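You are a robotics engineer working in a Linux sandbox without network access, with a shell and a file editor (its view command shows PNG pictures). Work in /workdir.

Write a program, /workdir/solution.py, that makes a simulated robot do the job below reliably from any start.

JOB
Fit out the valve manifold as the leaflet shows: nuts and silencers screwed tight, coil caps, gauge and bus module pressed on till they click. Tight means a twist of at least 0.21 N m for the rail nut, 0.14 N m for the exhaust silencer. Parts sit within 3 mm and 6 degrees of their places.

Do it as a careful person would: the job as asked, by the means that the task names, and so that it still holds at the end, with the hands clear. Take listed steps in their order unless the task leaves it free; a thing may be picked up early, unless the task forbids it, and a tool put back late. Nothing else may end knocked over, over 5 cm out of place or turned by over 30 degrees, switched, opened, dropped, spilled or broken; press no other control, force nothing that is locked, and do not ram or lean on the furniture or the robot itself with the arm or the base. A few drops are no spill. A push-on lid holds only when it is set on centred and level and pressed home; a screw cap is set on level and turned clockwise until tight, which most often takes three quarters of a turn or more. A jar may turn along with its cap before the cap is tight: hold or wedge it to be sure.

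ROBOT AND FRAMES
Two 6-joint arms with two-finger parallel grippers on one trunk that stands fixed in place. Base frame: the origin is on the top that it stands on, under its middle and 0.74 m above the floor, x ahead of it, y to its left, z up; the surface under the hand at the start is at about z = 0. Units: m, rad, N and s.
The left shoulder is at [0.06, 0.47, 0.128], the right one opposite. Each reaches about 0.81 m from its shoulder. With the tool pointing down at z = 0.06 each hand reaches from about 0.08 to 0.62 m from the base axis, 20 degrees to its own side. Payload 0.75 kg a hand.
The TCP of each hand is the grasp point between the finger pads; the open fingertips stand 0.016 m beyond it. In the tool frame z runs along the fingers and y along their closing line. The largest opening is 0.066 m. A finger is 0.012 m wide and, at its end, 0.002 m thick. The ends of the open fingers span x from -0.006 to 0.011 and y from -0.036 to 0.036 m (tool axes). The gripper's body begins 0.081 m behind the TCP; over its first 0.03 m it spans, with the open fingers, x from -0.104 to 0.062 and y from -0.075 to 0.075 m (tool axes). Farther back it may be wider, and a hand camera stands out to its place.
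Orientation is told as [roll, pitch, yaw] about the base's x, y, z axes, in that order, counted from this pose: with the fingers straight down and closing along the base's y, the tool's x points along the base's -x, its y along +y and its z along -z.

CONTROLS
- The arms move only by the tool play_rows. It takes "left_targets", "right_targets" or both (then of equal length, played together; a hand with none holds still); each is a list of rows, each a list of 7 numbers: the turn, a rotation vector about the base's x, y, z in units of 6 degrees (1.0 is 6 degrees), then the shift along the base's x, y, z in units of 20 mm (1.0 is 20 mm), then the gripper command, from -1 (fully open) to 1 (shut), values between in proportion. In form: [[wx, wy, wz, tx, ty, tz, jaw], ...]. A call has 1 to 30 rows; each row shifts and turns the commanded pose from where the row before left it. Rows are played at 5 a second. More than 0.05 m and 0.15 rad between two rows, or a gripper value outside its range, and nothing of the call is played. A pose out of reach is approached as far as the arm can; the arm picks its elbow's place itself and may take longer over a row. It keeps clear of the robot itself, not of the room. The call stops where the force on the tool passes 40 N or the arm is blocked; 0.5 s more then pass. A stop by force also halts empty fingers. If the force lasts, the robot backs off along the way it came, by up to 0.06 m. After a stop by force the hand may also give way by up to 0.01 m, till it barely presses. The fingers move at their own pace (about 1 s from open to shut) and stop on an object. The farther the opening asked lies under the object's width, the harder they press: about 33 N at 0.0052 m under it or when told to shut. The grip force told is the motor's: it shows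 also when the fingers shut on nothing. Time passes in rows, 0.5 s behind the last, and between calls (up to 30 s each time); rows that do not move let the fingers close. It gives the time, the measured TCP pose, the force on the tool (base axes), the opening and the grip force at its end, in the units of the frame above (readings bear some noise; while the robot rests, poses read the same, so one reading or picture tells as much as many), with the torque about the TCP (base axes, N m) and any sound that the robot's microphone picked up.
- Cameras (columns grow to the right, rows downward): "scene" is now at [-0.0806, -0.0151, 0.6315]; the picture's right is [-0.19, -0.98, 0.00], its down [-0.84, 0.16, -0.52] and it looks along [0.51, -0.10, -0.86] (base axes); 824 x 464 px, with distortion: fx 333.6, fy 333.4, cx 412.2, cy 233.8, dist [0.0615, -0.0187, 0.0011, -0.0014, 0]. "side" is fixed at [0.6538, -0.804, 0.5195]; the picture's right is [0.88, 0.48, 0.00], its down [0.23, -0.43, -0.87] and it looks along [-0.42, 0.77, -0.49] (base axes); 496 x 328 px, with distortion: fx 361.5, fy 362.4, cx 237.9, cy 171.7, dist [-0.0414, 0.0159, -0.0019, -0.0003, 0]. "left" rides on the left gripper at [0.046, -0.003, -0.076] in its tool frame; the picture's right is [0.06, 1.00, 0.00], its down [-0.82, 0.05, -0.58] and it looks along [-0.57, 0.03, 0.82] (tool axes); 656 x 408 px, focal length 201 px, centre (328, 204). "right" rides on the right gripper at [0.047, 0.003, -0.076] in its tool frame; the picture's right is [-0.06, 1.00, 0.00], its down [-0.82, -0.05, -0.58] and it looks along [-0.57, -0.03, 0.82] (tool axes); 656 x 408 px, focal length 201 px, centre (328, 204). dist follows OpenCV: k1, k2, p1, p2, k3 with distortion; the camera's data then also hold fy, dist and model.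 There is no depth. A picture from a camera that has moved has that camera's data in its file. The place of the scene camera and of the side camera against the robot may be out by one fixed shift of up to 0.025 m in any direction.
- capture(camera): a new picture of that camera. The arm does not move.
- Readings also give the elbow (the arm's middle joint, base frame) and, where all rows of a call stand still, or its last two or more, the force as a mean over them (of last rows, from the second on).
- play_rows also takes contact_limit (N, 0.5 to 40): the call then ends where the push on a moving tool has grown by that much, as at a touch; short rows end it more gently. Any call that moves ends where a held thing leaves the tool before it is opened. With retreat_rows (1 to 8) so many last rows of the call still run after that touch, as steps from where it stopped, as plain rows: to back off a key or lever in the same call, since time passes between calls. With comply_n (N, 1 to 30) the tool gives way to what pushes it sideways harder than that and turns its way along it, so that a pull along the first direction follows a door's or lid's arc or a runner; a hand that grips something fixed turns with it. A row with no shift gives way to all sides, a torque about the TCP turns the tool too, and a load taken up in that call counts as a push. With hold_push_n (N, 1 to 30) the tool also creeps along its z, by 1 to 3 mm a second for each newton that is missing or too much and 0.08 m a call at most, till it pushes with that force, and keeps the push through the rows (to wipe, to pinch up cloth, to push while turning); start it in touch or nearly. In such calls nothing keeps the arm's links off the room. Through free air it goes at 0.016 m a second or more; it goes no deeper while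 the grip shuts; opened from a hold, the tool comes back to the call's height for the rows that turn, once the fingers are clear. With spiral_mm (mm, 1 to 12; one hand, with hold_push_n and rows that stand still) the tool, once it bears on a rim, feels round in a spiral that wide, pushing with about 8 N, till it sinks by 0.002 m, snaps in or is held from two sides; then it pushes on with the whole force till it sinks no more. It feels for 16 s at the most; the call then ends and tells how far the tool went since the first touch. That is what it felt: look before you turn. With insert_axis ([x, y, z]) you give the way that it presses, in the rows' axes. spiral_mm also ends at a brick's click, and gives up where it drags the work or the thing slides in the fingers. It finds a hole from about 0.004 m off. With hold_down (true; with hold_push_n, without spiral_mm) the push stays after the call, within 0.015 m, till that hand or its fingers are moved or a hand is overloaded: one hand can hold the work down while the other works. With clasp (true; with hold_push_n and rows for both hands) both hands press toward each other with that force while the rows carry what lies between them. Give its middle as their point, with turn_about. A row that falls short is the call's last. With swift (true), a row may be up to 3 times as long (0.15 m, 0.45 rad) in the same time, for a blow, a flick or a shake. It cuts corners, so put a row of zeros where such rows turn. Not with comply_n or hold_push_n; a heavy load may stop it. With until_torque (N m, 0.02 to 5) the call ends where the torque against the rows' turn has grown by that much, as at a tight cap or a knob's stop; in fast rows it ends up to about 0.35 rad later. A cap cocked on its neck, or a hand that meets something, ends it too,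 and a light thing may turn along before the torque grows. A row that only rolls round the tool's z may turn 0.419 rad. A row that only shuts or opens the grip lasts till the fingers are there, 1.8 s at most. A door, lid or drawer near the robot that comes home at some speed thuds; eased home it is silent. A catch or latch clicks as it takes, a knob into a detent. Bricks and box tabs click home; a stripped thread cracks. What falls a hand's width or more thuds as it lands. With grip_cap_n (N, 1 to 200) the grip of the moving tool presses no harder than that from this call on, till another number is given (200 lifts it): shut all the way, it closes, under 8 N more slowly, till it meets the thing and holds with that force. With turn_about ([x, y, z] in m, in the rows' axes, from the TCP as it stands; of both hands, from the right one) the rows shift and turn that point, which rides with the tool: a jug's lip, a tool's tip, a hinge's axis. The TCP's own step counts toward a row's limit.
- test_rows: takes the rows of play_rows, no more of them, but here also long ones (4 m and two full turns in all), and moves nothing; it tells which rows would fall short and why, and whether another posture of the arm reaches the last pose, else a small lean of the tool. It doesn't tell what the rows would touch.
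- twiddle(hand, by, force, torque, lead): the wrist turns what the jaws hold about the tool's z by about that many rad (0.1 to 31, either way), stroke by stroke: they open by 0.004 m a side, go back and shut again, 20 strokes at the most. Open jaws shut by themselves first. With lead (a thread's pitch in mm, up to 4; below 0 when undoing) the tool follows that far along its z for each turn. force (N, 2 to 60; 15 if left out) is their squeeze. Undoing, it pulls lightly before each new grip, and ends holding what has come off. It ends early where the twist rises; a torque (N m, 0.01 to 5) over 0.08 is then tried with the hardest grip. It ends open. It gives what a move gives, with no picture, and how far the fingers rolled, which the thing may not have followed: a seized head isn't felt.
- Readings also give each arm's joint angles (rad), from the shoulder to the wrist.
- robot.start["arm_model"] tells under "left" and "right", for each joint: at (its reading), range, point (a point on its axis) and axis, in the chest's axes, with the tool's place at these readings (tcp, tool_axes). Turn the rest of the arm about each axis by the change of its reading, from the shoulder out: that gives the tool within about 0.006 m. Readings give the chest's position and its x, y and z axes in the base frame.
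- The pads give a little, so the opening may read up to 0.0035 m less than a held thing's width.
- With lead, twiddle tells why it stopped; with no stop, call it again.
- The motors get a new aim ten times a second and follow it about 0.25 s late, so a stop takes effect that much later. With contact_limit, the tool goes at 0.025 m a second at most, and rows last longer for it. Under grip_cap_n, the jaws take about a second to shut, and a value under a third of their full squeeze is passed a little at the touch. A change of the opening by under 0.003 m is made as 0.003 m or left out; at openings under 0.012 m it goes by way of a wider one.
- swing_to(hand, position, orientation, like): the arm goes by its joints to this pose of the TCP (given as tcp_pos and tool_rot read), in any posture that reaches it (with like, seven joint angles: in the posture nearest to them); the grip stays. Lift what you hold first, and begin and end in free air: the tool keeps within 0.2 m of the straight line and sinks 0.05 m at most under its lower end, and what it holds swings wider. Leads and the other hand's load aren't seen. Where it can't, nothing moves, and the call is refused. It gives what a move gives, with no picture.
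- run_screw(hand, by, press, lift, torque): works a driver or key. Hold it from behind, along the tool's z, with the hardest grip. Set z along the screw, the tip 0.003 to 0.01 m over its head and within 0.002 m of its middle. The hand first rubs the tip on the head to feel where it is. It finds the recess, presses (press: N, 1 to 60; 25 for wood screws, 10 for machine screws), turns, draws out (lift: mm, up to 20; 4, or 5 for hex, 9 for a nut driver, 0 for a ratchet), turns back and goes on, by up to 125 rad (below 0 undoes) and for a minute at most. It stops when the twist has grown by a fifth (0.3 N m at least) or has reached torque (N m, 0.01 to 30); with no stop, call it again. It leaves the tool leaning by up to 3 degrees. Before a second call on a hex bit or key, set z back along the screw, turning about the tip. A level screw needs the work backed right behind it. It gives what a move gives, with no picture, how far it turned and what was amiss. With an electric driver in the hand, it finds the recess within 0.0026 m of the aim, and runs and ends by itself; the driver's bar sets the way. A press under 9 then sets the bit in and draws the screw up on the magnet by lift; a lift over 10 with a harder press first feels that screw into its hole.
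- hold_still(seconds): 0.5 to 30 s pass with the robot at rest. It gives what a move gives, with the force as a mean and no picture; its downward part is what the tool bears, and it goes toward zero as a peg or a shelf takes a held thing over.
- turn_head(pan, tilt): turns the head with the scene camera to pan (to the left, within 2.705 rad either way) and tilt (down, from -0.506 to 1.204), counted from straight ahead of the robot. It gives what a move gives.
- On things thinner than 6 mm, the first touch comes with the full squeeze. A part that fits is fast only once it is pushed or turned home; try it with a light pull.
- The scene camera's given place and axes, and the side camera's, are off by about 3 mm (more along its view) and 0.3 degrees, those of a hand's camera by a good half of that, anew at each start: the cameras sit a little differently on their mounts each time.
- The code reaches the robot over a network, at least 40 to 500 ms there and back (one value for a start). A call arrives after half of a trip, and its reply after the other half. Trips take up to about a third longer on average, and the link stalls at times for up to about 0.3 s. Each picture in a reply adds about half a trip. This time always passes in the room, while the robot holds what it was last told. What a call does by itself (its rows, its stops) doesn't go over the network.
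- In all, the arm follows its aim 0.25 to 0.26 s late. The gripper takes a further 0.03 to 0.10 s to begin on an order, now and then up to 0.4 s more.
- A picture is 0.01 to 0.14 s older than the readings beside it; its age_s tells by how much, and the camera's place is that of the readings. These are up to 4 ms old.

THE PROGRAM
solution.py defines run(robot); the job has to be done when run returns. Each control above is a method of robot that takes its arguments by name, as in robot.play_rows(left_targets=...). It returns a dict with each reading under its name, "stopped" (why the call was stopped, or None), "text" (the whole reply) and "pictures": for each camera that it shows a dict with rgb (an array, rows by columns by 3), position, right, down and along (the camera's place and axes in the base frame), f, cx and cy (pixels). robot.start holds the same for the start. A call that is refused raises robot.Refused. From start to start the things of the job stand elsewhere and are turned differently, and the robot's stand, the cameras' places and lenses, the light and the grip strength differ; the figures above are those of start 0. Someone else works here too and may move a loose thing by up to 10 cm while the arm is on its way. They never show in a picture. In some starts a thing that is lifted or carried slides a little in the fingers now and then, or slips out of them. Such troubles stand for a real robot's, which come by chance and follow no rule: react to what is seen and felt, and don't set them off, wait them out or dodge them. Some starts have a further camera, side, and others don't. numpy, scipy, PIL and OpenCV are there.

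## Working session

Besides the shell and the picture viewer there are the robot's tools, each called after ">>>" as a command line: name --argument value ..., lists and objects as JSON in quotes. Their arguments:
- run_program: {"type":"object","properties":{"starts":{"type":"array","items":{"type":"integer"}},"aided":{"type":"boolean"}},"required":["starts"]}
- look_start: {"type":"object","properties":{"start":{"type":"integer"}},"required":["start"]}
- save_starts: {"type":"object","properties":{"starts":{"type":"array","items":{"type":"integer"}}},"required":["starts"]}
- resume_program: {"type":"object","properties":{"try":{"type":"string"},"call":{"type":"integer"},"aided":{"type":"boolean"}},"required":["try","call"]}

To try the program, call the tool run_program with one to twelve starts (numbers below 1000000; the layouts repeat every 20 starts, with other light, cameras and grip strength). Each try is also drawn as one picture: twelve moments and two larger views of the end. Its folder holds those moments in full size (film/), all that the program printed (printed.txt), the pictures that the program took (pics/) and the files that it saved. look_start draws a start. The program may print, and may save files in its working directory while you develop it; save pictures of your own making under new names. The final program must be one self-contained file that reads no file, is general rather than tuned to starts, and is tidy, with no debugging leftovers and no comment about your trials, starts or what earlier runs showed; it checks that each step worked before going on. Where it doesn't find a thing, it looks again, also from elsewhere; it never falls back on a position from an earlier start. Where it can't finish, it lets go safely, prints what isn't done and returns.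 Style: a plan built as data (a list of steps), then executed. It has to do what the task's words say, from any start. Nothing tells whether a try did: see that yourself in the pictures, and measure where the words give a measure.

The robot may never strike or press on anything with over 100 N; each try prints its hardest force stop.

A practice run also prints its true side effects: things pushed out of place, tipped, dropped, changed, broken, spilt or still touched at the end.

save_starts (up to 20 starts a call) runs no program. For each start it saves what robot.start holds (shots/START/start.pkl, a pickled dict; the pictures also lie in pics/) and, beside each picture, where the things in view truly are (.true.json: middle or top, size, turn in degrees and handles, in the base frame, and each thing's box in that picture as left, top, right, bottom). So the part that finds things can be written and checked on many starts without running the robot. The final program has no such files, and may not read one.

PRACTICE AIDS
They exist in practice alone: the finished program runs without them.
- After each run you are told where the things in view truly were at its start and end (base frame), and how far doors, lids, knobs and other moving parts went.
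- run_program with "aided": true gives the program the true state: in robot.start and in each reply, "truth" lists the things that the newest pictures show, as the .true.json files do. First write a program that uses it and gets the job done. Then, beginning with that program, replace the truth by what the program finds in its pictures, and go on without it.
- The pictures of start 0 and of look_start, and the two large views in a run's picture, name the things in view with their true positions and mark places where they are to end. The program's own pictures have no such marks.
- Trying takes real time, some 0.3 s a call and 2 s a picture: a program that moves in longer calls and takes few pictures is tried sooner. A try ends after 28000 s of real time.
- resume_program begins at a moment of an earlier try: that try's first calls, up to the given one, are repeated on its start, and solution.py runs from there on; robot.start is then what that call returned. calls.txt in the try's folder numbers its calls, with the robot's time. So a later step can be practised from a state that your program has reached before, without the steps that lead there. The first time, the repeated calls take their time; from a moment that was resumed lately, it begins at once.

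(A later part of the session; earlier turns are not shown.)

```bash
cd /workdir; cat src/e_arm.py src/f_search.py
```

```text
# ---------------------------------------------------------------------------------------- arms

SHOULDERS = {"left": np.array([0.06, 0.47, 0.128]), "right": np.array([0.06, -0.47, 0.128])}
UPPER_ARM, FOREARM, HAND, BEND = 0.30585, 0.30002, 0.1997, 0.19596
WIDEST = 0.066


def forward(shoulder, q):
    """The tool's pose at the joint angles q."""
    swivel = rot_z(q[0])
    upper, fore = q[1] + BEND, q[1] + q[2]
    wrist = [UPPER_ARM * np.sin(upper) + FOREARM * np.sin(fore), 0,
             UPPER_ARM * np.cos(upper) + FOREARM * np.cos(fore)]
    R = swivel @ rot_y(fore) @ rot_z(q[3]) @ rot_y(q[4]) @ rot_z(q[5])
    return pose(R, shoulder + swivel @ wrist + HAND * R[:, 2])


def backward(shoulder, T):
    """The joint angles for a tool pose, or for an array of them; too far a pose gets a straight arm."""
    wrist = T[..., :3, 3] - HAND * T[..., :3, 2] - shoulder
    x, y, z = np.moveaxis(wrist, -1, 0)
    cosine = (x * x + y * y + z * z - UPPER_ARM ** 2 - FOREARM ** 2) / (2 * UPPER_ARM * FOREARM)
    elbow, swivel = np.arccos(np.clip(cosine, -1, 1)), np.arctan2(y, x)
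    upper = (np.arctan2(np.hypot(x, y), z)
             - np.arctan2(FOREARM * np.sin(elbow), UPPER_ARM + FOREARM * np.cos(elbow)))
    c1, s1, c2, s2 = (f(a)[..., None] for a in (swivel, upper + elbow) for f in (np.cos, np.sin))
    out, aside = c1 * T[..., 0, :3] + s1 * T[..., 1, :3], c1 * T[..., 1, :3] - s1 * T[..., 0, :3]
    under, ahead = c2 * out - s2 * T[..., 2, :3], s2 * out + c2 * T[..., 2, :3]
    return np.stack([swivel, upper - BEND, elbow + BEND, np.arctan2(aside[..., 2], under[..., 2]),
                     np.arccos(np.clip(ahead[..., 2], -1, 1)),
                     np.arctan2(ahead[..., 1], -ahead[..., 0])], -1)


def straight(A, B, step=0.03):
    """Poses from A to B in a line, a row apart."""
    twist = twist_between(A, B)
    count = int(max(norm(twist[3:]) / step, norm(twist[:3]) / 0.12)) + 1
    return [blend(A, B, (k + 1) / count) for k in range(count)]


class Arm:
    """One arm. Its methods take and give true tool poses, not those that the motors report.

    errors holds what makes the two differ: the joints' offsets, the tilt and shift of the
    mounting, the links' bending, and the tilt and shift of the hand's camera.
    """

    ERROR_SPREADS = np.repeat([0.02, 0.06, 0.025, 0.04, 0.005, 0.002, 0.008, 0.003, 0.0015],
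                              [3, 1, 1, 1, 3, 3, 4, 3, 3])

    def __init__(self, robot, name):
        self.robot, self.name, self.shoulder = robot, name, SHOULDERS[name]
        self.errors = np.zeros(len(self.ERROR_SPREADS))
        self.read(robot.start)
        self.nominal_mount = inverse(self.reading) @ camera_pose(robot.start["pictures"][name])
        self.drag = np.zeros(6)
        self.aim = forward(self.shoulder, self.joints + self.lead(self.joints))
        self.jaw = WIDEST

    def read(self, reply):
        roll, pitch, yaw = reply[f"{self.name}_tool_rot"]
        self.reading = pose(rot_z(yaw) @ rot_y(pitch) @ rot_x(roll) @ DOWNWARD,
                            reply[f"{self.name}_tcp_pos"])
        self.joints = backward(self.shoulder, self.reading)
        self.opening = reply[f"{self.name}_opening"]
        self.force = np.array(reply[f"{self.name}_contact_force"])
        self.reply = reply

    @staticmethod
    def offsets(q, errors):
        upper, fore, hand = np.sin([q[1] + BEND, q[1] + q[2], q[1] + q[2] + q[4]])
        return errors[:6] + [0, errors[12] * upper + errors[13] * fore, errors[14] * fore,
                             0, errors[15] * hand, 0]

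    def tool_at(self, q, errors):
        return (nudge(errors[6:12], self.shoulder)
                @ forward(self.shoulder, q + self.offsets(q, errors)))

    def mount_at(self, errors):
        return self.nominal_mount @ nudge(errors[16:], np.zeros(3))

    @property
    def tool(self):
        return self.tool_at(self.joints, self.errors)

    @property
    def mount(self):
        return self.mount_at(self.errors)

    def body(self):
        """The arm's shapes with their poses."""
        q = self.joints + self.errors[:6]
        upper = pose(rot_z(q[0]) @ rot_y(q[1]), self.shoulder)
        fore = upper @ pose(rot_y(q[2]), UPPER_ARM * rot_y(BEND)[:, 2])
        return list(zip(LINKS, (upper, fore, self.tool))) + fingers(self.tool, self.opening)

    def joints_for(self, T):
        q = backward(self.shoulder, inverse(nudge(self.errors[6:12], self.shoulder)) @ T)
        return q - self.offsets(q - self.errors[:6], self.errors)

    def lead(self, q):
        """How far the motors must aim past q to get there against weight and friction."""
        upper, fore, hand = np.sin([q[1] + BEND, q[1] + q[2], q[1] + q[2] + q[4]])
        sag = [0, 12 + 18 * upper, 17 * fore - 9, -14 * np.sin(q[3]) * np.sin(q[4]),
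               5 * hand - 1.5, 0]
        friction = np.array([2.6, 13 + 10 * upper, 7.5, 2.3, 3.7, 3.4])
        return (friction * self.drag - sag) * 1e-3

    def rows_for(self, path):
        """The rows that take the tool along a path of poses."""
        rows, course = [], self.joints
        for T in path:
            q = self.joints_for(T)
            self.drag, course = np.clip(self.drag + (q - course) / 0.6e-3, -1, 1), q
            aim = forward(self.shoulder, q + self.lead(q))
            twist = twist_between(self.aim, aim)
            count = int(max(norm(twist[:3]) / 0.148, norm(twist[3:]) / 0.049)) + 1
            row = [*twist[:3] / (6 * DEG * count), *twist[3:] / (0.02 * count),
                   1 - 2 * self.jaw / WIDEST]
            rows += [[float(value) for value in row]] * count
            self.aim = aim
        return rows, course

    def call(self, control, **arguments):
        """Runs one of the robot's controls; tells whether it ran to its end."""
        self.read(getattr(self.robot, control)(**arguments))
        trace(self, control, arguments)  # DEV
        if self.reply["stopped"] or "out of reach" in self.reply["text"]:
            self.aim = self.reading
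            return False
        return True

    def follow(self, path, free=True, **options):
        """Moves along a path. In free air, where the arm ends up corrects the idea of its aim."""
        rows, goal = self.rows_for(path)
        for first in range(0, len(rows), 30):
            if not self.call("play_rows", **{f"{self.name}_targets": rows[first:first + 30]},
                             **options):
                return False
        if free:
            miss = self.joints - goal
            gain = np.where(np.abs(miss) > 0.006, 0.8, 0.45 * np.abs(self.drag))
            self.aim = forward(self.shoulder, backward(self.shoulder, self.aim) + gain * miss)
        return True

    def move(self, T, step=0.03, **options):
        return self.follow(straight(self.tool, T, step), **options)

    def settle(self, T, within=0.6 * MM, tries=4):
        """Moves to a pose till the tool is that near to it, seen from above."""
        for _ in range(tries):
            miss = twist_between(self.tool, T)
            if max(norm(miss[3:5]), abs(miss[5]) / 3, norm(miss[:3]) * 0.04) < within:
                return True
            self.move(T)
        return False

    def strain(self, T):
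        """How awkward a tool pose, or each of an array, is for the arm; over 1 is out of bounds."""
        swivel, shoulder, elbow, _, wrist, roll = np.moveaxis(backward(self.shoulder, T), -1, 0)
        outward = -np.sin(swivel) * np.sign(self.shoulder[1])
        radius = norm(T[..., :2, 3] - HAND * T[..., :2, 2] - self.shoulder[:2], axis=-1)
        nearness = [(0.75 - elbow) / 0.3, (0.25 - radius) / 0.06, (wrist - 1.95) / 0.17,
                    (0.6 - wrist) / 0.3, (np.abs(roll) - 2.6) / 0.22,
                    (-0.3 * np.sin(shoulder) * outward - 0.05) / 0.04,
                    (np.abs(swivel) - 1.9) / 0.4]
        return np.maximum(np.max(nearness, axis=0), 0)

    def eased(self, T):
        """The pose, leant toward or away from the shoulder as far as it takes to reach it well."""
        axis = unit(np.cross(UP, T[:3, 3] - self.shoulder))
        angles = np.arange(-50, 51, 2) * DEG
        poses = np.array([pose(rot(axis * a) @ T[:3, :3], T[:3, 3]) for a in angles])
        return poses[np.argmin(np.maximum(self.strain(poses), 0.9) + 0.3 * np.abs(angles))]

    def sweep(self, A, B):
        """Poses from A to B with every joint turning evenly, and without dipping."""
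        a, b = backward(self.shoulder, A), backward(self.shoulder, B)
        path = [A]
        for share in np.linspace(0, 1, 161):
            T = forward(self.shoulder, a + share * (b - a))
            T[2, 3] = max(T[2, 3], min(A[2, 3], B[2, 3]))
            twist = twist_between(path[-1], T)
            if norm(twist[:3]) > 0.115 or norm(twist[3:]) > 0.036:
                path.append(T)
        return path[1:] + [B]

    def route(self, start, goal, height):
        """A path that rises to a height, crosses over and comes down."""
        over = [T if T[2, 3] >= height else self.eased(shift(z=height - T[2, 3]) @ T)
                for T in (start, goal)]
        return straight(start, over[0]) + self.sweep(*over) + straight(over[1], goal)

    def set_jaw(self, opening):
        self.jaw = float(np.clip(opening, 0, WIDEST))
        row = [0.0] * 6 + [1 - 2 * self.jaw / WIDEST]
        self.call("play_rows", **{f"{self.name}_targets": [row]})

    def picture(self):
        picture = Picture(self.robot.capture(camera=self.name)["pictures"][self.name])
        picture.pose = self.tool @ self.mount
        picture.riders = fingers(inverse(self.mount), self.opening)
        return picture


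class Calibration:
    """Fits the arms' errors and the manifold's place to the views that the hands had of it."""

    PLACE_FREEDOM = np.diag([0, 0, 0.3 * DEG, 0.012, 0.012, 0.002])[:, 2:]
    SCATTER = np.diag([0.05 * DEG] * 3 + [0.2 * MM] * 3) ** 2

    def __init__(self, arms, rough):
        self.arms, self.rough, self.manifold = arms, rough, rough
        self.size = len(Arm.ERROR_SPREADS)
        self.state = np.zeros(2 * self.size + self.PLACE_FREEDOM.shape[1])
        self.covariance = np.eye(len(self.state))
        self.views = []

    def slots(self, arm):
        first = self.arms.index(arm) * self.size
        return np.r_[first:first + self.size, 2 * self.size:len(self.state)]

    def place(self, values):
        return nudge(self.PLACE_FREEDOM @ values, self.rough[:3, 3]) @ self.rough

    def expected(self, arm, q, values):
        """The pose against the manifold of a frame that rides with the camera, near the TCP."""
        errors = values[:self.size] * Arm.ERROR_SPREADS
        return (inverse(self.place(values[self.size:])) @ arm.tool_at(q, errors)
                @ arm.mount_at(errors) @ inverse(arm.nominal_mount))

    def linearised(self, arm, q):
        values = self.state[self.slots(arm)]
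        T = self.expected(arm, q, values)
        slopes = [twist_between(T, self.expected(arm, q, values + step)) / 1e-3
                  for step in np.eye(len(values)) * 1e-3]
        return values, T, np.array(slopes).T

    def freedom(self, arm):
        """The twists about the TCP by which the arm's camera is now in doubt."""
        slopes = np.kron(np.eye(2), self.manifold[:3, :3]) @ self.linearised(arm, arm.joints)[2]
        covariance = self.covariance[np.ix_(self.slots(arm), self.slots(arm))]
        return np.linalg.cholesky(4 * slopes @ covariance @ slopes.T + 12 * self.SCATTER)

    def add(self, arm, camera, doubt):
        """Takes in that the arm's camera was seen to be at a pose, with a covariance."""
        turn = np.kron(np.eye(2), self.manifold[:3, :3])
        seen = inverse(self.manifold) @ camera @ inverse(arm.nominal_mount)
        weight = np.linalg.inv(2 * turn.T @ doubt @ turn + self.SCATTER)
        self.views.append([arm, arm.joints, seen, weight, self.linearised(arm, arm.joints)])
        for _ in range(3):
            self.refit()
        self.manifold = self.place(self.state[2 * self.size:])
        for each in self.arms:
            each.errors = self.state[self.slots(each)][:self.size] * Arm.ERROR_SPREADS

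    def refit(self):
        information, gradient = np.eye(len(self.state)), -self.state
        for view in self.views:
            arm, q, seen, weight, (values, _, _) = view
            slots = self.slots(arm)
            if norm(self.state[slots] - values) > 0.5:
                view[-1] = self.linearised(arm, q)
            values, expected, slopes = view[-1]
            miss = twist_between(expected, seen) - slopes @ (self.state[slots] - values)
            if view is not self.views[-1]:
                weight = weight / (1 + miss @ weight @ miss / 25)
            information[np.ix_(slots, slots)] += slopes.T @ weight @ slopes
            gradient[slots] += slopes.T @ weight @ miss
        self.covariance = np.linalg.inv(information)
        self.state = self.state + self.covariance @ gradient


# ------------------------------------------------------------------------------------ searching

NO_TURN = np.eye(3, dtype="f4")[None]
CELL = 2.5 * MM
LOOKALIKES = {"black": ("black", "slate"), "metal": ("metal", "slate", "white", "black"),
              "brass": ("brass", "yellow"), "yellow": ("brass", "yellow")}


def find_manifold(picture):
    """The manifold's pose in a picture of the whole table, or None."""
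    poses = [pose(rot_z(-90 * DEG), (x, y, 0))
             for x in np.arange(0.2, 0.5, 0.08) for y in np.arange(-0.24, 0.25, 0.08)]
    rough = scan(picture, MANIFOLD, poses, [], 0.044, 0.004)[:3]
    poses = [T @ pose(rot_z(angle * DEG)) for _, T in rough for angle in range(-6, 7, 2)]
    best = scan(picture, MANIFOLD, poses, [], 0.01, 0.002)[0][1]
    sighting = Sighting(MANIFOLD, best, leeway((0, 0, 2), (10, 10, 0)))
    match(picture, [sighting], leeway(0.3, 6), spans=(3, 2))
    return sighting.pose if sighting.support > 0.6 else None


def find_leaflet(picture, manifold):
    """The pose of the leaflet, which stands behind the manifold."""
    poses = [manifold @ pose(rot_z(angle * DEG), (x, 0.235, 0))
             for x in np.arange(-0.24, 0.25, 0.06) for angle in (-6, -2, 2, 6)]
    best = scan(picture, LEAFLET, poses, [], 0.04, 0.005)[0][1]
    sighting = Sighting(LEAFLET, best, leeway((0, 0, 3), (8, 8, 0)))
    match(picture, [sighting], spans=(4, 2))
    return sighting.pose


def refine(picture, shape, T, others, freedom):
    """Matches one shape to a picture; gives how well it fits, from 0 to 1, and its pose."""
    sighting = Sighting(shape, T, freedom)
    match(picture, [sighting] + [Sighting(*other, trust=0) for other in others], spans=(4, 2))
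    colours, _ = best_turn(picture, [(shape, sighting.pose)] + others, NO_TURN, 1.6)
    shown = sighting.extent / (sighting.extent + 1.5)
    return shown * np.sqrt(colours * sighting.support), sighting.pose


ON_LEVEL = leeway((0.3, 0.3, 8), (5, 5, 0.4))


def spun(T, shape, angle):
    """A pose turned about the upright through its shape's middle."""
    return nudge(np.r_[UP * angle, 0, 0, 0], apply(T, shape.middle)) @ T


def best_fit(picture, shape, poses, others, reach):
    """The best fit of a shape that lies within reach of one of some rough poses."""
    others = picture.behind_or_before(shape, poses[0], others)
    fine = 2.5 * MM / shape.radius
    fits = []
    for _, rough in scan(picture, shape, poses, others, reach, 3 * MM)[:2]:
        nearby = [spun(rough, shape, k * fine) for k in (0, -1, 1)]
        T = scan(picture, shape, nearby, others, 4.5 * MM, 1.5 * MM)[0][1]
        fits.append(refine(picture, shape, T, others, ON_LEVEL))
    return max(fits, key=lambda fit: fit[0])


def patches(picture, kind, manifold, placed):
    """Yields places on the table that show a kind's colour for no known reason, clearest first.

    Each comes as a pose; for the rail it also tells the direction.
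    """
    leaflet = [pair for pair in placed if pair[0] is LEAFLET]
    alike = LOOKALIKES.get(kind.colour, [kind.colour])
    known = picture.cover(placed, alike) | picture.cover(leaflet)
    odd = ((picture.shares[COLOUR[kind.colour]] > 0.8) & ~known).astype("f4")
    x, y = np.meshgrid(np.arange(-0.64, 0.64, CELL), np.arange(-0.40, 0.38, CELL))
    ground = np.stack([x, y, DECK * MM * ((np.abs(x) < 0.145) & (np.abs(y) < 0.073))], -1)
    seen = apply(inverse(picture.pose) @ manifold, ground * [1, 1, 0] + kind.shape.middle * UP)
    uv = picture.project(seen)
    plan = sample(odd, uv) * picture.holds(uv) * (seen[..., 2] > 0.02)
    size = max(3, round(0.8 * (kind.shape.high - kind.shape.low)[:2].min() / CELL))
    if kind is RAIL:
        angles = np.arange(0, 180, 3) * DEG
        along, across = np.meshgrid(*[np.arange(-54, 55)] * 2)
        bars = [(np.abs(across * np.cos(a) - along * np.sin(a)) < 3) & (np.hypot(along, across) < 54)
                for a in angles]
        layers = (cv2.filter2D(plan, -1, bar.astype("f4") / bar.sum()) for bar in bars)
    else:
        angles, layers = [0], [cv2.blur(plan, (size, size)) - 0.8 * cv2.blur(plan, (33, 33))]
    density, direction = np.zeros_like(plan), np.zeros_like(plan)
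    for angle, layer in zip(angles, layers):
        direction[layer > density], density = angle, np.maximum(density, layer)
    density = cv2.GaussianBlur(density, (0, 0), 1.5)
    for _ in range(3 * kind.count + 6):
        row, column = np.unravel_index(density.argmax(), density.shape)
        if density[row, column] < 0.16:
            return
        cv2.circle(density, (int(column), int(row)), 9, 0, -1)
        yield manifold @ pose(rot_z(direction[row, column]), ground[row, column] * [1, 1, 0])


def identify(picture, kind, spot, others, fallen):
    """The best fit of a kind of part at a spot, either upright or fallen over."""
    if kind is RAIL:
        steps = [pose(rot_z(angle * DEG)) @ shift(x)
                 for x in (0, -0.04, 0.04, -0.08, 0.08) for angle in (0, -2.5, 2.5)]
    else:
        steps = [pose(rot_z(angle * DEG)) for angle in range(0, 360 // (1 if fallen else kind.folds), 15)]
    rests = kind.rests[1:] if fallen else kind.rests[:1]
    poses = [spot @ step @ rest for rest in rests for step in steps]
    return best_fit(picture, kind.shape, poses, others, 0.03 if kind is GAUGE else 0.021)
```

```bash
cd /workdir; cat build.py dev/trace.py dev/ex0.py dev/ex1.py dev/vt.py dev/t14.py
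```

```text
import glob,sys,re
dev='final' not in sys.argv
files=sorted(glob.glob('/workdir/src/[a-y]_*.py'))
s=''.join(open(f).read() for f in files)
if dev:
    open('/workdir/dev/sol.py','w').write(s)
    for a in sys.argv[1:]: s+='\n\n'+open(a).read()
    if len(sys.argv)>1: open('/workdir/solution.py','w').write(s)
else:
    s=''.join(l for l in s.splitlines(True) if not l.rstrip().endswith('# DEV'))
    open('/workdir/solution.py','w').write(s)
compile(s,'s','exec')
import pickle,time,os
np.set_printoptions(precision=1,suppress=True,linewidth=200)
_LOG=open('log.txt','w'); _N=[0]
def log(*a): print(*a,file=_LOG,flush=True)
_STD=('_tcp_pos','_tool_rot','_contact_force','_ft_torque','_opening','_finger_force','_joint angles','_elbow','chest','head pan','clock','joints allow')
def trace(arm,control,args):
    r=arm.reply; extra=[l for l in r['text'].splitlines() if not any(k in l.split(':')[0] for k in _STD)]
    a={k:(len(v) if k.endswith('targets') else v) for k,v in args.items()}
    log('%.1f'%r['clock'],arm.name[0],control if control!='play_rows' else '',*[f'{k}={v}' if not k.endswith('targets') else f'n{v}' for k,v in a.items()],'tool',arm.tool[:3,3]*1e3,'F',arm.force,'Mz %.2f'%r[arm.name+'_ft_torque'][2],'op %.1f/%.0f'%(arm.opening*1e3,r[arm.name+'_finger_force']),*extra)
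def keep(pic,tag,**more):
    _N[0]+=1; os.makedirs('k',exist_ok=True)
    d=dict(data=pic.data,pose=pic.pose,riders=[T for _,T in pic.riders],tag=tag,**more)
    pickle.dump(d,open('k/%03d.pkl'%_N[0],'wb')); return _N[0]
def dump(bench):
    pickle.dump(bench,open('state.pkl','wb'))
def find_manifold(robot):
    pic=Picture(robot.start['pictures']['scene'])
    poses=[pose(rot_z(-90*DEG),(x,y,0)) for x in (.2,.28,.36,.44) for y in (-.16,-.08,0,.08,.16)]
    r=scan(pic,MANIFOLD,poses,[],0.048,0.004)
    r2=scan(pic,MANIFOLD,[T@pose(rot_z(a*DEG)) for _,T in r[:3] for a in (-4,-2,0,2,4)],[],0.01,0.002)
    sg=Sighting(MANIFOLD,r2[0][1],leeway((0,0,2),(10,10,0)));match(pic,[sg],leeway(.3,6),spans=(3,2))
    return sg.pose
def viewpoint(arm,target,distance,roll,tilt=(0,0),off=-14*DEG):
    swivel=np.arctan2(*(target-arm.shoulder)[1::-1])
    R=rot_z(swivel)@rot([tilt[1]*DEG,-tilt[0]*DEG,0])@DOWNWARD@rot_z(roll)
    eye=target-distance*R@[np.sin(off),0,np.cos(off)]
    return pose(R,eye-R@arm.mount[:3,3])
def calib_look(arm,cal,tag='cal'):
    pic=arm.picture(); F=cal.freedom(arm); pivot=(pic.pose@inverse(arm.nominal_mount))[:3,3]; p0=pic.pose.copy()
    spread=norm(F[:3],2)+norm(F[3:],2)/0.2
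    if spread>2*DEG:
        turn_to_fit(pic,[(MANIFOLD,cal.manifold)],min(1.2*spread,14*DEG))
    sg=Sighting(MANIFOLD,cal.manifold); match(pic,[sg],F,pivot,spans=(9,5) if spread>2*DEG else (5,))
    doubt=match(pic,[sg],leeway(2,6),(pic.pose@inverse(arm.nominal_mount))[:3,3],spans=(3,2))
    tw=twist_between(p0@inverse(arm.nominal_mount),pic.pose@inverse(arm.nominal_mount))
    ok=sg.support>0.75 and sg.extent>100
    if ok: cal.add(arm,pic.pose,doubt)
    pic.pose=arm.tool@arm.mount
    n=keep(pic,tag,manifold=cal.manifold,truth=arm.reply.get('truth'),tool=arm.tool,opening=arm.opening)
    log(' look',n,tag,'spread %.1f sup %.2f ext %.0f'%(spread/DEG,sg.support,sg.extent),'innov',tw[:3]/DEG,tw[3:]/MM)
    return pic
def go(arm,T,h=0.15):
    ok=arm.follow(arm.route(arm.tool,T,h)); tw=twist_between(T,arm.tool); log('   miss',tw[:3]/DEG,tw[3:]/MM); return ok
def park(arm): go(arm,pose(DOWNWARD,arm.shoulder*[1,0.95,0]+[0.3,0,0.25]))
def setup(robot):
    arms=[Arm(robot,h) for h in SHOULDERS]; cal=Calibration(arms,find_manifold(robot))
    park(arms[0])
    for arm in arms[::-1]:
        s=np.sign(arm.shoulder[1])
        for u,d,roll,tilt in ((80,.24,-55,(5,0)),(70,.19,-140,(10,0)),(90,.19,-40,(0,20)),(50,.19,40,(25,0)),(80,.19,125,(10,-15))):
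            T=viewpoint(arm,apply(cal.manifold,[-s*u*MM,0,DECK*MM]),d,s*roll*DEG,tilt); T[2,3]=max(T[2,3],0.125)
            go(arm,arm.eased(T),0.125); calib_look(arm,cal)
        log(arm.name,'q',arm.errors[:6]/DEG,'base',arm.errors[6:12]*1e3,'sag',arm.errors[12:16]*1e3,'mount',arm.errors[16:]*1e3,'M',cal.manifold[:3,3]*1e3)
        park(arm)
    return arms,cal
GAUGES={(0.29, 0.009): [0.247, -0.194, 0.04], (0.294, 0.089): [0.241, -0.35, 0.04], (0.349, -0.092): [0.341, -0.272, 0.04]}
def run(robot):
    arms,cal=setup(robot)
    o=robot.capture(camera='scene'); pic=Picture(o['pictures']['scene']); truth=o['truth']
    turn_to_fit(pic,[(MANIFOLD,cal.manifold)],2.5*DEG)
    d=pic.on_level(pic.pixels(cal.manifold[:3,3]),0)[0]; u=pic.pixels(cal.manifold[:3,3]); pic.pose=camera_pose(pic.data); pic.pose[:3,3]+=cal.manifold[:3,3]*[1,1,0]-pic.on_level(u,0)[0]
    sg=Sighting(MANIFOLD,cal.manifold);match(pic,[sg],leeway(.3,10),spans=(4,2)); keep(pic,'scene',truth=truth,manifold=cal.manifold)
    things=[(t['name'],np.array(t['centre'])) for t in truth]
    y=cv2.blur((pic.shares[COLOUR['yellow']]>0.7).astype('f4'),(13,13)); v,u=np.unravel_index(y.argmax(),y.shape)
    things.append(('bus',pic.on_level(np.array([u,v]),0.025)[0]))
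    for (mx,my),uv in GAUGES.items():
        if norm(cal.manifold[:2,3]-[mx,my])<0.02: things.append(('gauge',np.array(uv)))
    things.append(('leaflet',apply(cal.manifold,[-0.08,0.10,0])));things.append(('rack',apply(cal.manifold,[0.28,0.05,0])))
    seen={}
    for arm in arms:
        for name,p in things:
            r=norm((p-arm.shoulder)[:2])
            if p[1]*arm.shoulder[1]<0 or r<0.27 or seen.get(name,0)>=1: continue
            seen[name]=1
            views=((.17,-140,(0,0)),(.11,-80,(0,25)),(.11,-30,(-10,0)),(.11,0,(35,0)),(.11,80,(0,-25)),(.11,80,(0,35)))
            if name in('leaflet','rack'): views=((.25,0,(0,0)),(.25,140,(10,0)))
            if len(seen)%2: views=views[::-1]
            for d,roll,tilt in views:
                T=viewpoint(arm,p,d,roll*DEG,tilt); T=viewpoint(arm,p,d+max(0,0.095-T[2,3])*1.2,roll*DEG,tilt)
                q=inverse(cal.manifold)@T
                if abs(q[0,3])<0.19 and abs(q[1,3]+0.037)<0.07: T[2,3]=max(T[2,3],0.125)
                w=T[:3,3]-0.1*T[:3,2]
                if arm.strain(T)>1 or norm(w[:2])<0.17 or (w[0]>cal.manifold[0,3]+0.13 and -0.25<w[1]-cal.manifold[1,3]<0.42): continue
                go(arm,T,0.125); calib_look(arm,cal,name)
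        log(arm.name,'q',arm.errors[:6]/DEG,'base',arm.errors[6:12]*1e3,'sag',arm.errors[12:16]*1e3,'mount',arm.errors[16:]*1e3,'M',cal.manifold[:3,3]*1e3)
        park(arm)
import sys; sys.path[:0]=['/workdir','/workdir/dev']
import pickle,json,time
from sol import *
import sol,kin
from mont import mont
np.set_printoptions(precision=2,suppress=True,linewidth=200)
def draw(pic,placed,sc=2,tracked=None,box=None,gam=1):
    im=pic.rgb[:,:,::-1]
    if gam!=1: im=255*(im/255)**gam
    x0,y0,x1,y1=box or (0,0,*pic.size)
    im=cv2.warpAffine(im.astype('u1'),np.array([[sc,0,(0.5-x0)*sc-.5],[0,sc,(0.5-y0)*sc-.5]],float),(int((x1-x0)*sc),int((y1-y0)*sc)),flags=cv2.INTER_CUBIC)
    if placed:
        line=outline(pic,placed,tracked if tracked is not None else range(len(placed)))
        for u in line.uv: cv2.circle(im,tuple(int(v) for v in (((u-[x0,y0]+.5)*sc-.5)*16).round()),12,(255,0,255),-1,cv2.LINE_AA,4)
    return im
def label(im,t): cv2.putText(im,str(t),(3,12),0,0.42,(0,255,255),1); return im
def free(r,t): return np.diag(np.r_[np.broadcast_to(r,3)*DEG,np.broadcast_to(t,3)*MM])
def oldpic(e):
    pic=Picture(e[5]); h=e[1]; tool=kin.tcp(e[4],h); pic.tool=tool; pic.mount=inverse(tool)@pic.pose
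    pic.riders=fingers(inverse(pic.mount),e[4][h+'_opening']); return pic
import glob
def kept(f):
    d=pickle.load(open(f,'rb'));pic=Picture(d['data']);pic.pose=d['pose'];pic.riders=[(s,T) for s,T in zip(FINGERS.values(),d['riders'])];pic.d=d;pic.name=f.split('start')[1].replace('/k/',':')[:-4];return pic
def tags(pat): return [(f,pickle.load(open(f,'rb'))['tag']) for f in sorted(glob.glob(f'/workdir/runs/{pat}/k/*.pkl'))]
def sheet(ims,cols,out='a'):
    h=max(i.shape[0] for i in ims);w=max(i.shape[1] for i in ims);S=np.zeros((h*((len(ims)-1)//cols+1),w*cols,3),'u1')
    for k,i in enumerate(ims): S[k//cols*h:,k%cols*w:][:i.shape[0],:i.shape[1]]=i
    cv2.imwrite(f'/workdir/v/{out}.png',S)
def tri(obs):
    A=0;b=0
    for pic,uv in obs:
        d=pic.pose[:3,:3]@pic.rays(np.array(uv,float))[0];P=np.eye(3)-np.outer(d,d);A=A+P;b=b+P@pic.pose[:3,3]
    p=np.linalg.solve(A,b);return p,[round(norm(pic.pixels(p)-uv),1) for pic,uv in obs]
KIND={k.name:k for k in KINDS}
def tpose(t): return pose(rot_z(t['yaw']*DEG),np.array(t['centre'])*[1,1,0])
from vt import *
import sys
ims=[]
for s in map(int,sys.argv[1:]):
    t0=time.time();R=type('R',(),{});R.start=pickle.load(open(f'../shots/{s}/start.pkl','rb'));pic=Picture(R.start['pictures']['scene']);M=find_manifold(pic);L=find_leaflet(pic,M)
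    tr=json.load(open(f'../shots/{s}/pics/000_scene.true.json'));tr=tr if isinstance(tr,list) else tr['things']
    placed=[(MANIFOLD,M),(RACK,M),(LEAFLET,L),(TRUNK,np.eye(4))]+Arm(R,'left').body()+Arm(R,'right').body();out=f'{s} {time.time()-t0:.1f}s:'
    for k in KINDS:
        c=[]
        for spot in patches(pic,k,M,placed):
            if any(norm(spot[:3,3]-T[:3,3])<k.shape.radius and q>.7 for q,T in c): continue
            c.append(identify(pic,k,spot,placed,False))
        c.sort(key=lambda x:-x[0]);u=[]
        for q,T in c:
            if all(norm(T[:3,3]-U[:3,3])>k.shape.radius for _,U in u): u.append((q,T))
        out+=' | '+k.name.split()[0][:3]
        for n,(q,T) in enumerate(u[:k.count+1]):
            m=[t for t in tr if t['name']==k.name and norm((t['centre']-T[:3,3])[:2])<.022]
            f='' if k in(GAUGE,BUS_MODULE) else 'X' if not m else '' if k.folds==24 or abs(wrap(heading(T)-m[0]['yaw']*DEG,2*np.pi/k.folds))<.2 else 'y'
            out+=(' %d%s' if n<k.count else ' (%d%s)')%(q*100,f)
            if n<k.count and q>.4: placed.append((k.shape,T))
        if len(u)<k.count: out+=' --'
    print(out,'%.1fs'%(time.time()-t0),flush=True)
    ims.append(label(draw(pic,placed,1),s))
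    if s==0:
        side=Picture(R.start['pictures']['side']);ims.append(draw(side,placed,1.4))
sheet(ims[:4],2,'a' if s<10 else 'b')
```

View /workdir/start0/pics/000_scene.png

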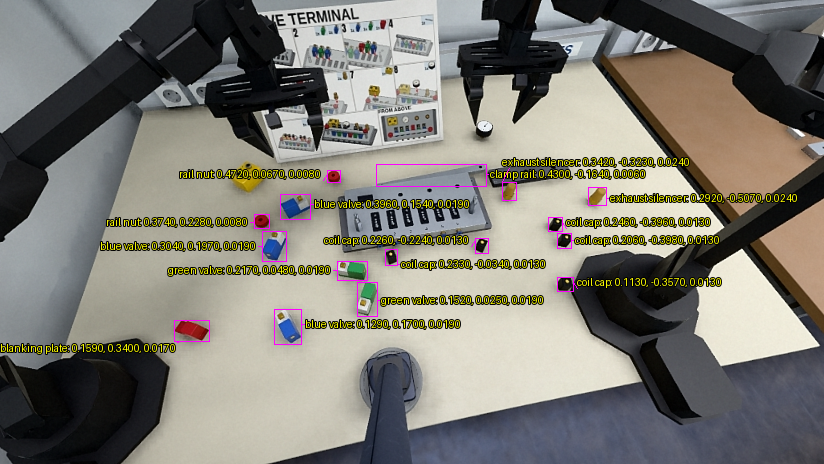

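```bash
cd /workdir/dev; export OMP_NUM_THREADS=1 OPENBLAS_NUM_THREADS=1; cd ..; python build.py; cd dev; (python t14.py 0 1 2 3 > o1 &  python t14.py 10 11 12 13 > o2; wait); cat o1 o2; cat ../shots/0/pics/000_scene.true.json | head -c 2500
```

```text
0 2.8s: | bus 85 | blu 73 72 69 (29X) | gre 87 83 | bla 71 (47X) | rai 85 82 | exh 87 77 | gau 89 (29) | coi 92 91 90 89 85 (43X) | cla 90 13.9s
1 2.3s: | bus 70 | blu 70 67 66 (29X) | gre 88 82 | bla 70 (44X) | rai 83 0 | exh 92 90 (55X) | gau 87 (40) | coi 87 86 86 83 75X (72) | cla 89 12.0s
2 2.9s: | bus 80 | blu 74 72 49X (26X) | gre 85 74 | bla 85 (56X) | rai 78 57 | exh 89 89 (56X) | gau 95 (31) | coi 87 86 86 86y 85 (57X) | cla 72 10.4s
3 2.1s: | bus 83 | blu 75 69 68 (24X) | gre 87 75 | bla 72 (39X) | rai 80 76 | exh 91 89 (56X) | gau 93 (51) | coi 89 89 88 88 76y (74X) | cla 71 10.5s
10 2.3s: | bus -- | blu 73 72 53 (25X) | gre 90 70 | bla 85 (42X) | rai 85 84 | exh 87 87 (38X) | gau 92 (32) | coi 92 91 91 88 84 (68X) | cla 76 12.9s
11 3.5s: | bus 63 (21) | blu 72 72 66 (47X) | gre 84 80 | bla 74 (57X) | rai 78 69 | exh 88 86 (65X) | gau 25 (24) | coi 87 83 80 79 79y (51X) | cla 76 18.6s
12 2.1s: | bus 76 | blu 78 77 74 (37X) | gre 79 72 | bla 69 (42X) | rai 82 80 | exh 89 76 (51X) | gau 90 (31) | coi 90 88 87 85 83 (59X) | cla 80 14.0s
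13 2.2s: | bus 77 | blu 76 73 71 (20X) | gre 90 86 | bla 82 (39X) | rai 81 80 | exh 90 66 (48X) | gau 87 (23) | coi 87 87 86 85 85 (66X) | cla 76 11.3s
{"time_s": 0.0, "things": [{"name": "blue valve", "centre": [0.396, 0.154, 0.019], "size": [0.02, 0.052, 0.038], "yaw": -156.0, "tilt": 0, "foot_top_z": [0.0, 0.038], "box": [280, 194, 310, 219]}, {"name": "green valve", "centre": [0.152, 0.025, 0.019], "size": [0.02, 0.052, 0.038], "yaw": 63.0, "tilt": 0, "foot_top_z": [0.0, 0.038], "box": [357, 282, 377, 316]}, {"name": "blue valve", "centre": [0.129, 0.17, 0.019], "size": [0.02, 0.052, 0.038], "yaw": -66.0, "tilt": 0, "foot_top_z": [0.0, 0.038], "box": [274, 309, 301, 344]}, {"name": "blanking plate", "centre": [0.159, 0.34, 0.017], "size": [0.02, 0.052, 0.034], "yaw": -28.0, "tilt": 0, "foot_top_z": [0.0, 0.034], "box": [174, 320, 209, 341]}, {"name": "green valve", "centre": [0.217, 0.048, 0.019], "size": [0.02, 0.052, 0.038], "yaw": -21.0, "tilt": 0, "foot_top_z": [0.0, 0.038], "box": [337, 261, 367, 280]}, {"name": "blue valve", "centre": [0.304, 0.197, 0.019], "size": [0.02, 0.052, 0.038], "yaw": -111.0, "tilt": 0, "foot_top_z": [0.0, 0.038], "box": [262, 231, 286, 261]}, {"name": "clamp rail", "centre": [0.43, -0.164, 0.006], "size": [0.268, 0.018, 0.012], "yaw": -87.0, "tilt": 0, "foot_top_z": [0.0, 0.012], "box": [376, 164, 486, 186]}, {"name": "coil cap", "centre": [0.246, -0.396, 0.013], "size": [0.018, 0.018, 0.025], "yaw": -30.0, "tilt": 0, "foot_top_z": [0.0, 0.025], "box": [548, 217, 562, 231]}, {"name": "coil cap", "centre": [0.113, -0.357, 0.013], "size": [0.018, 0.018, 0.025], "yaw": -103.0, "tilt": 0, "foot_top_z": [0.0, 0.025], "box": [557, 277, 573, 291]}, {"name": "coil cap", "centre": [0.226, -0.224, 0.013], "size": [0.018, 0.018, 0.025], "yaw": 50.0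, "tilt": 0, "foot_top_z": [0.0, 0.025], "box": [475, 238, 488, 253]}, {"name": "coil cap", "centre": [0.233, -0.034, 0.013], "size": [0.018, 0.018, 0.025], "yaw": -165.0, "tilt": 0, "foot_top_z": [0.0, 0.025], "box": [385, 249, 397, 265]}, {"name": "coil cap", "centre": [0.206, -0.398, 0.013], "size": [0.018, 0.018, 0.025], "yaw": -24.0, "tilt": 0, "foot_top_z": [0.0, 0.025], "box": [557, 233, 571, 248]}, {"name": "rail nut", "centre": [0.374, 0.228, 0.008], "size": [0.028, 0.028, 0.016], "yaw": 166.0, "tilt": 0, "foot_top_z": [0.0, 0.016], "box": [254, 214, 269, 228]}, {"name": "rail nut", "centre": [0.472, 0.067, 0.008], "size": [0.028, 0.028, 0.016], "yaw": -10.0, "tilt": 0, "foot_top_z": [0.0, 0.016], "box": [327, 170, 340, 182]}, {"name": "exhaust silencer", "centre": [0.342, -0.323, 0.024], "size": [0.022, 0.025, 0.047], "yaw": -
```

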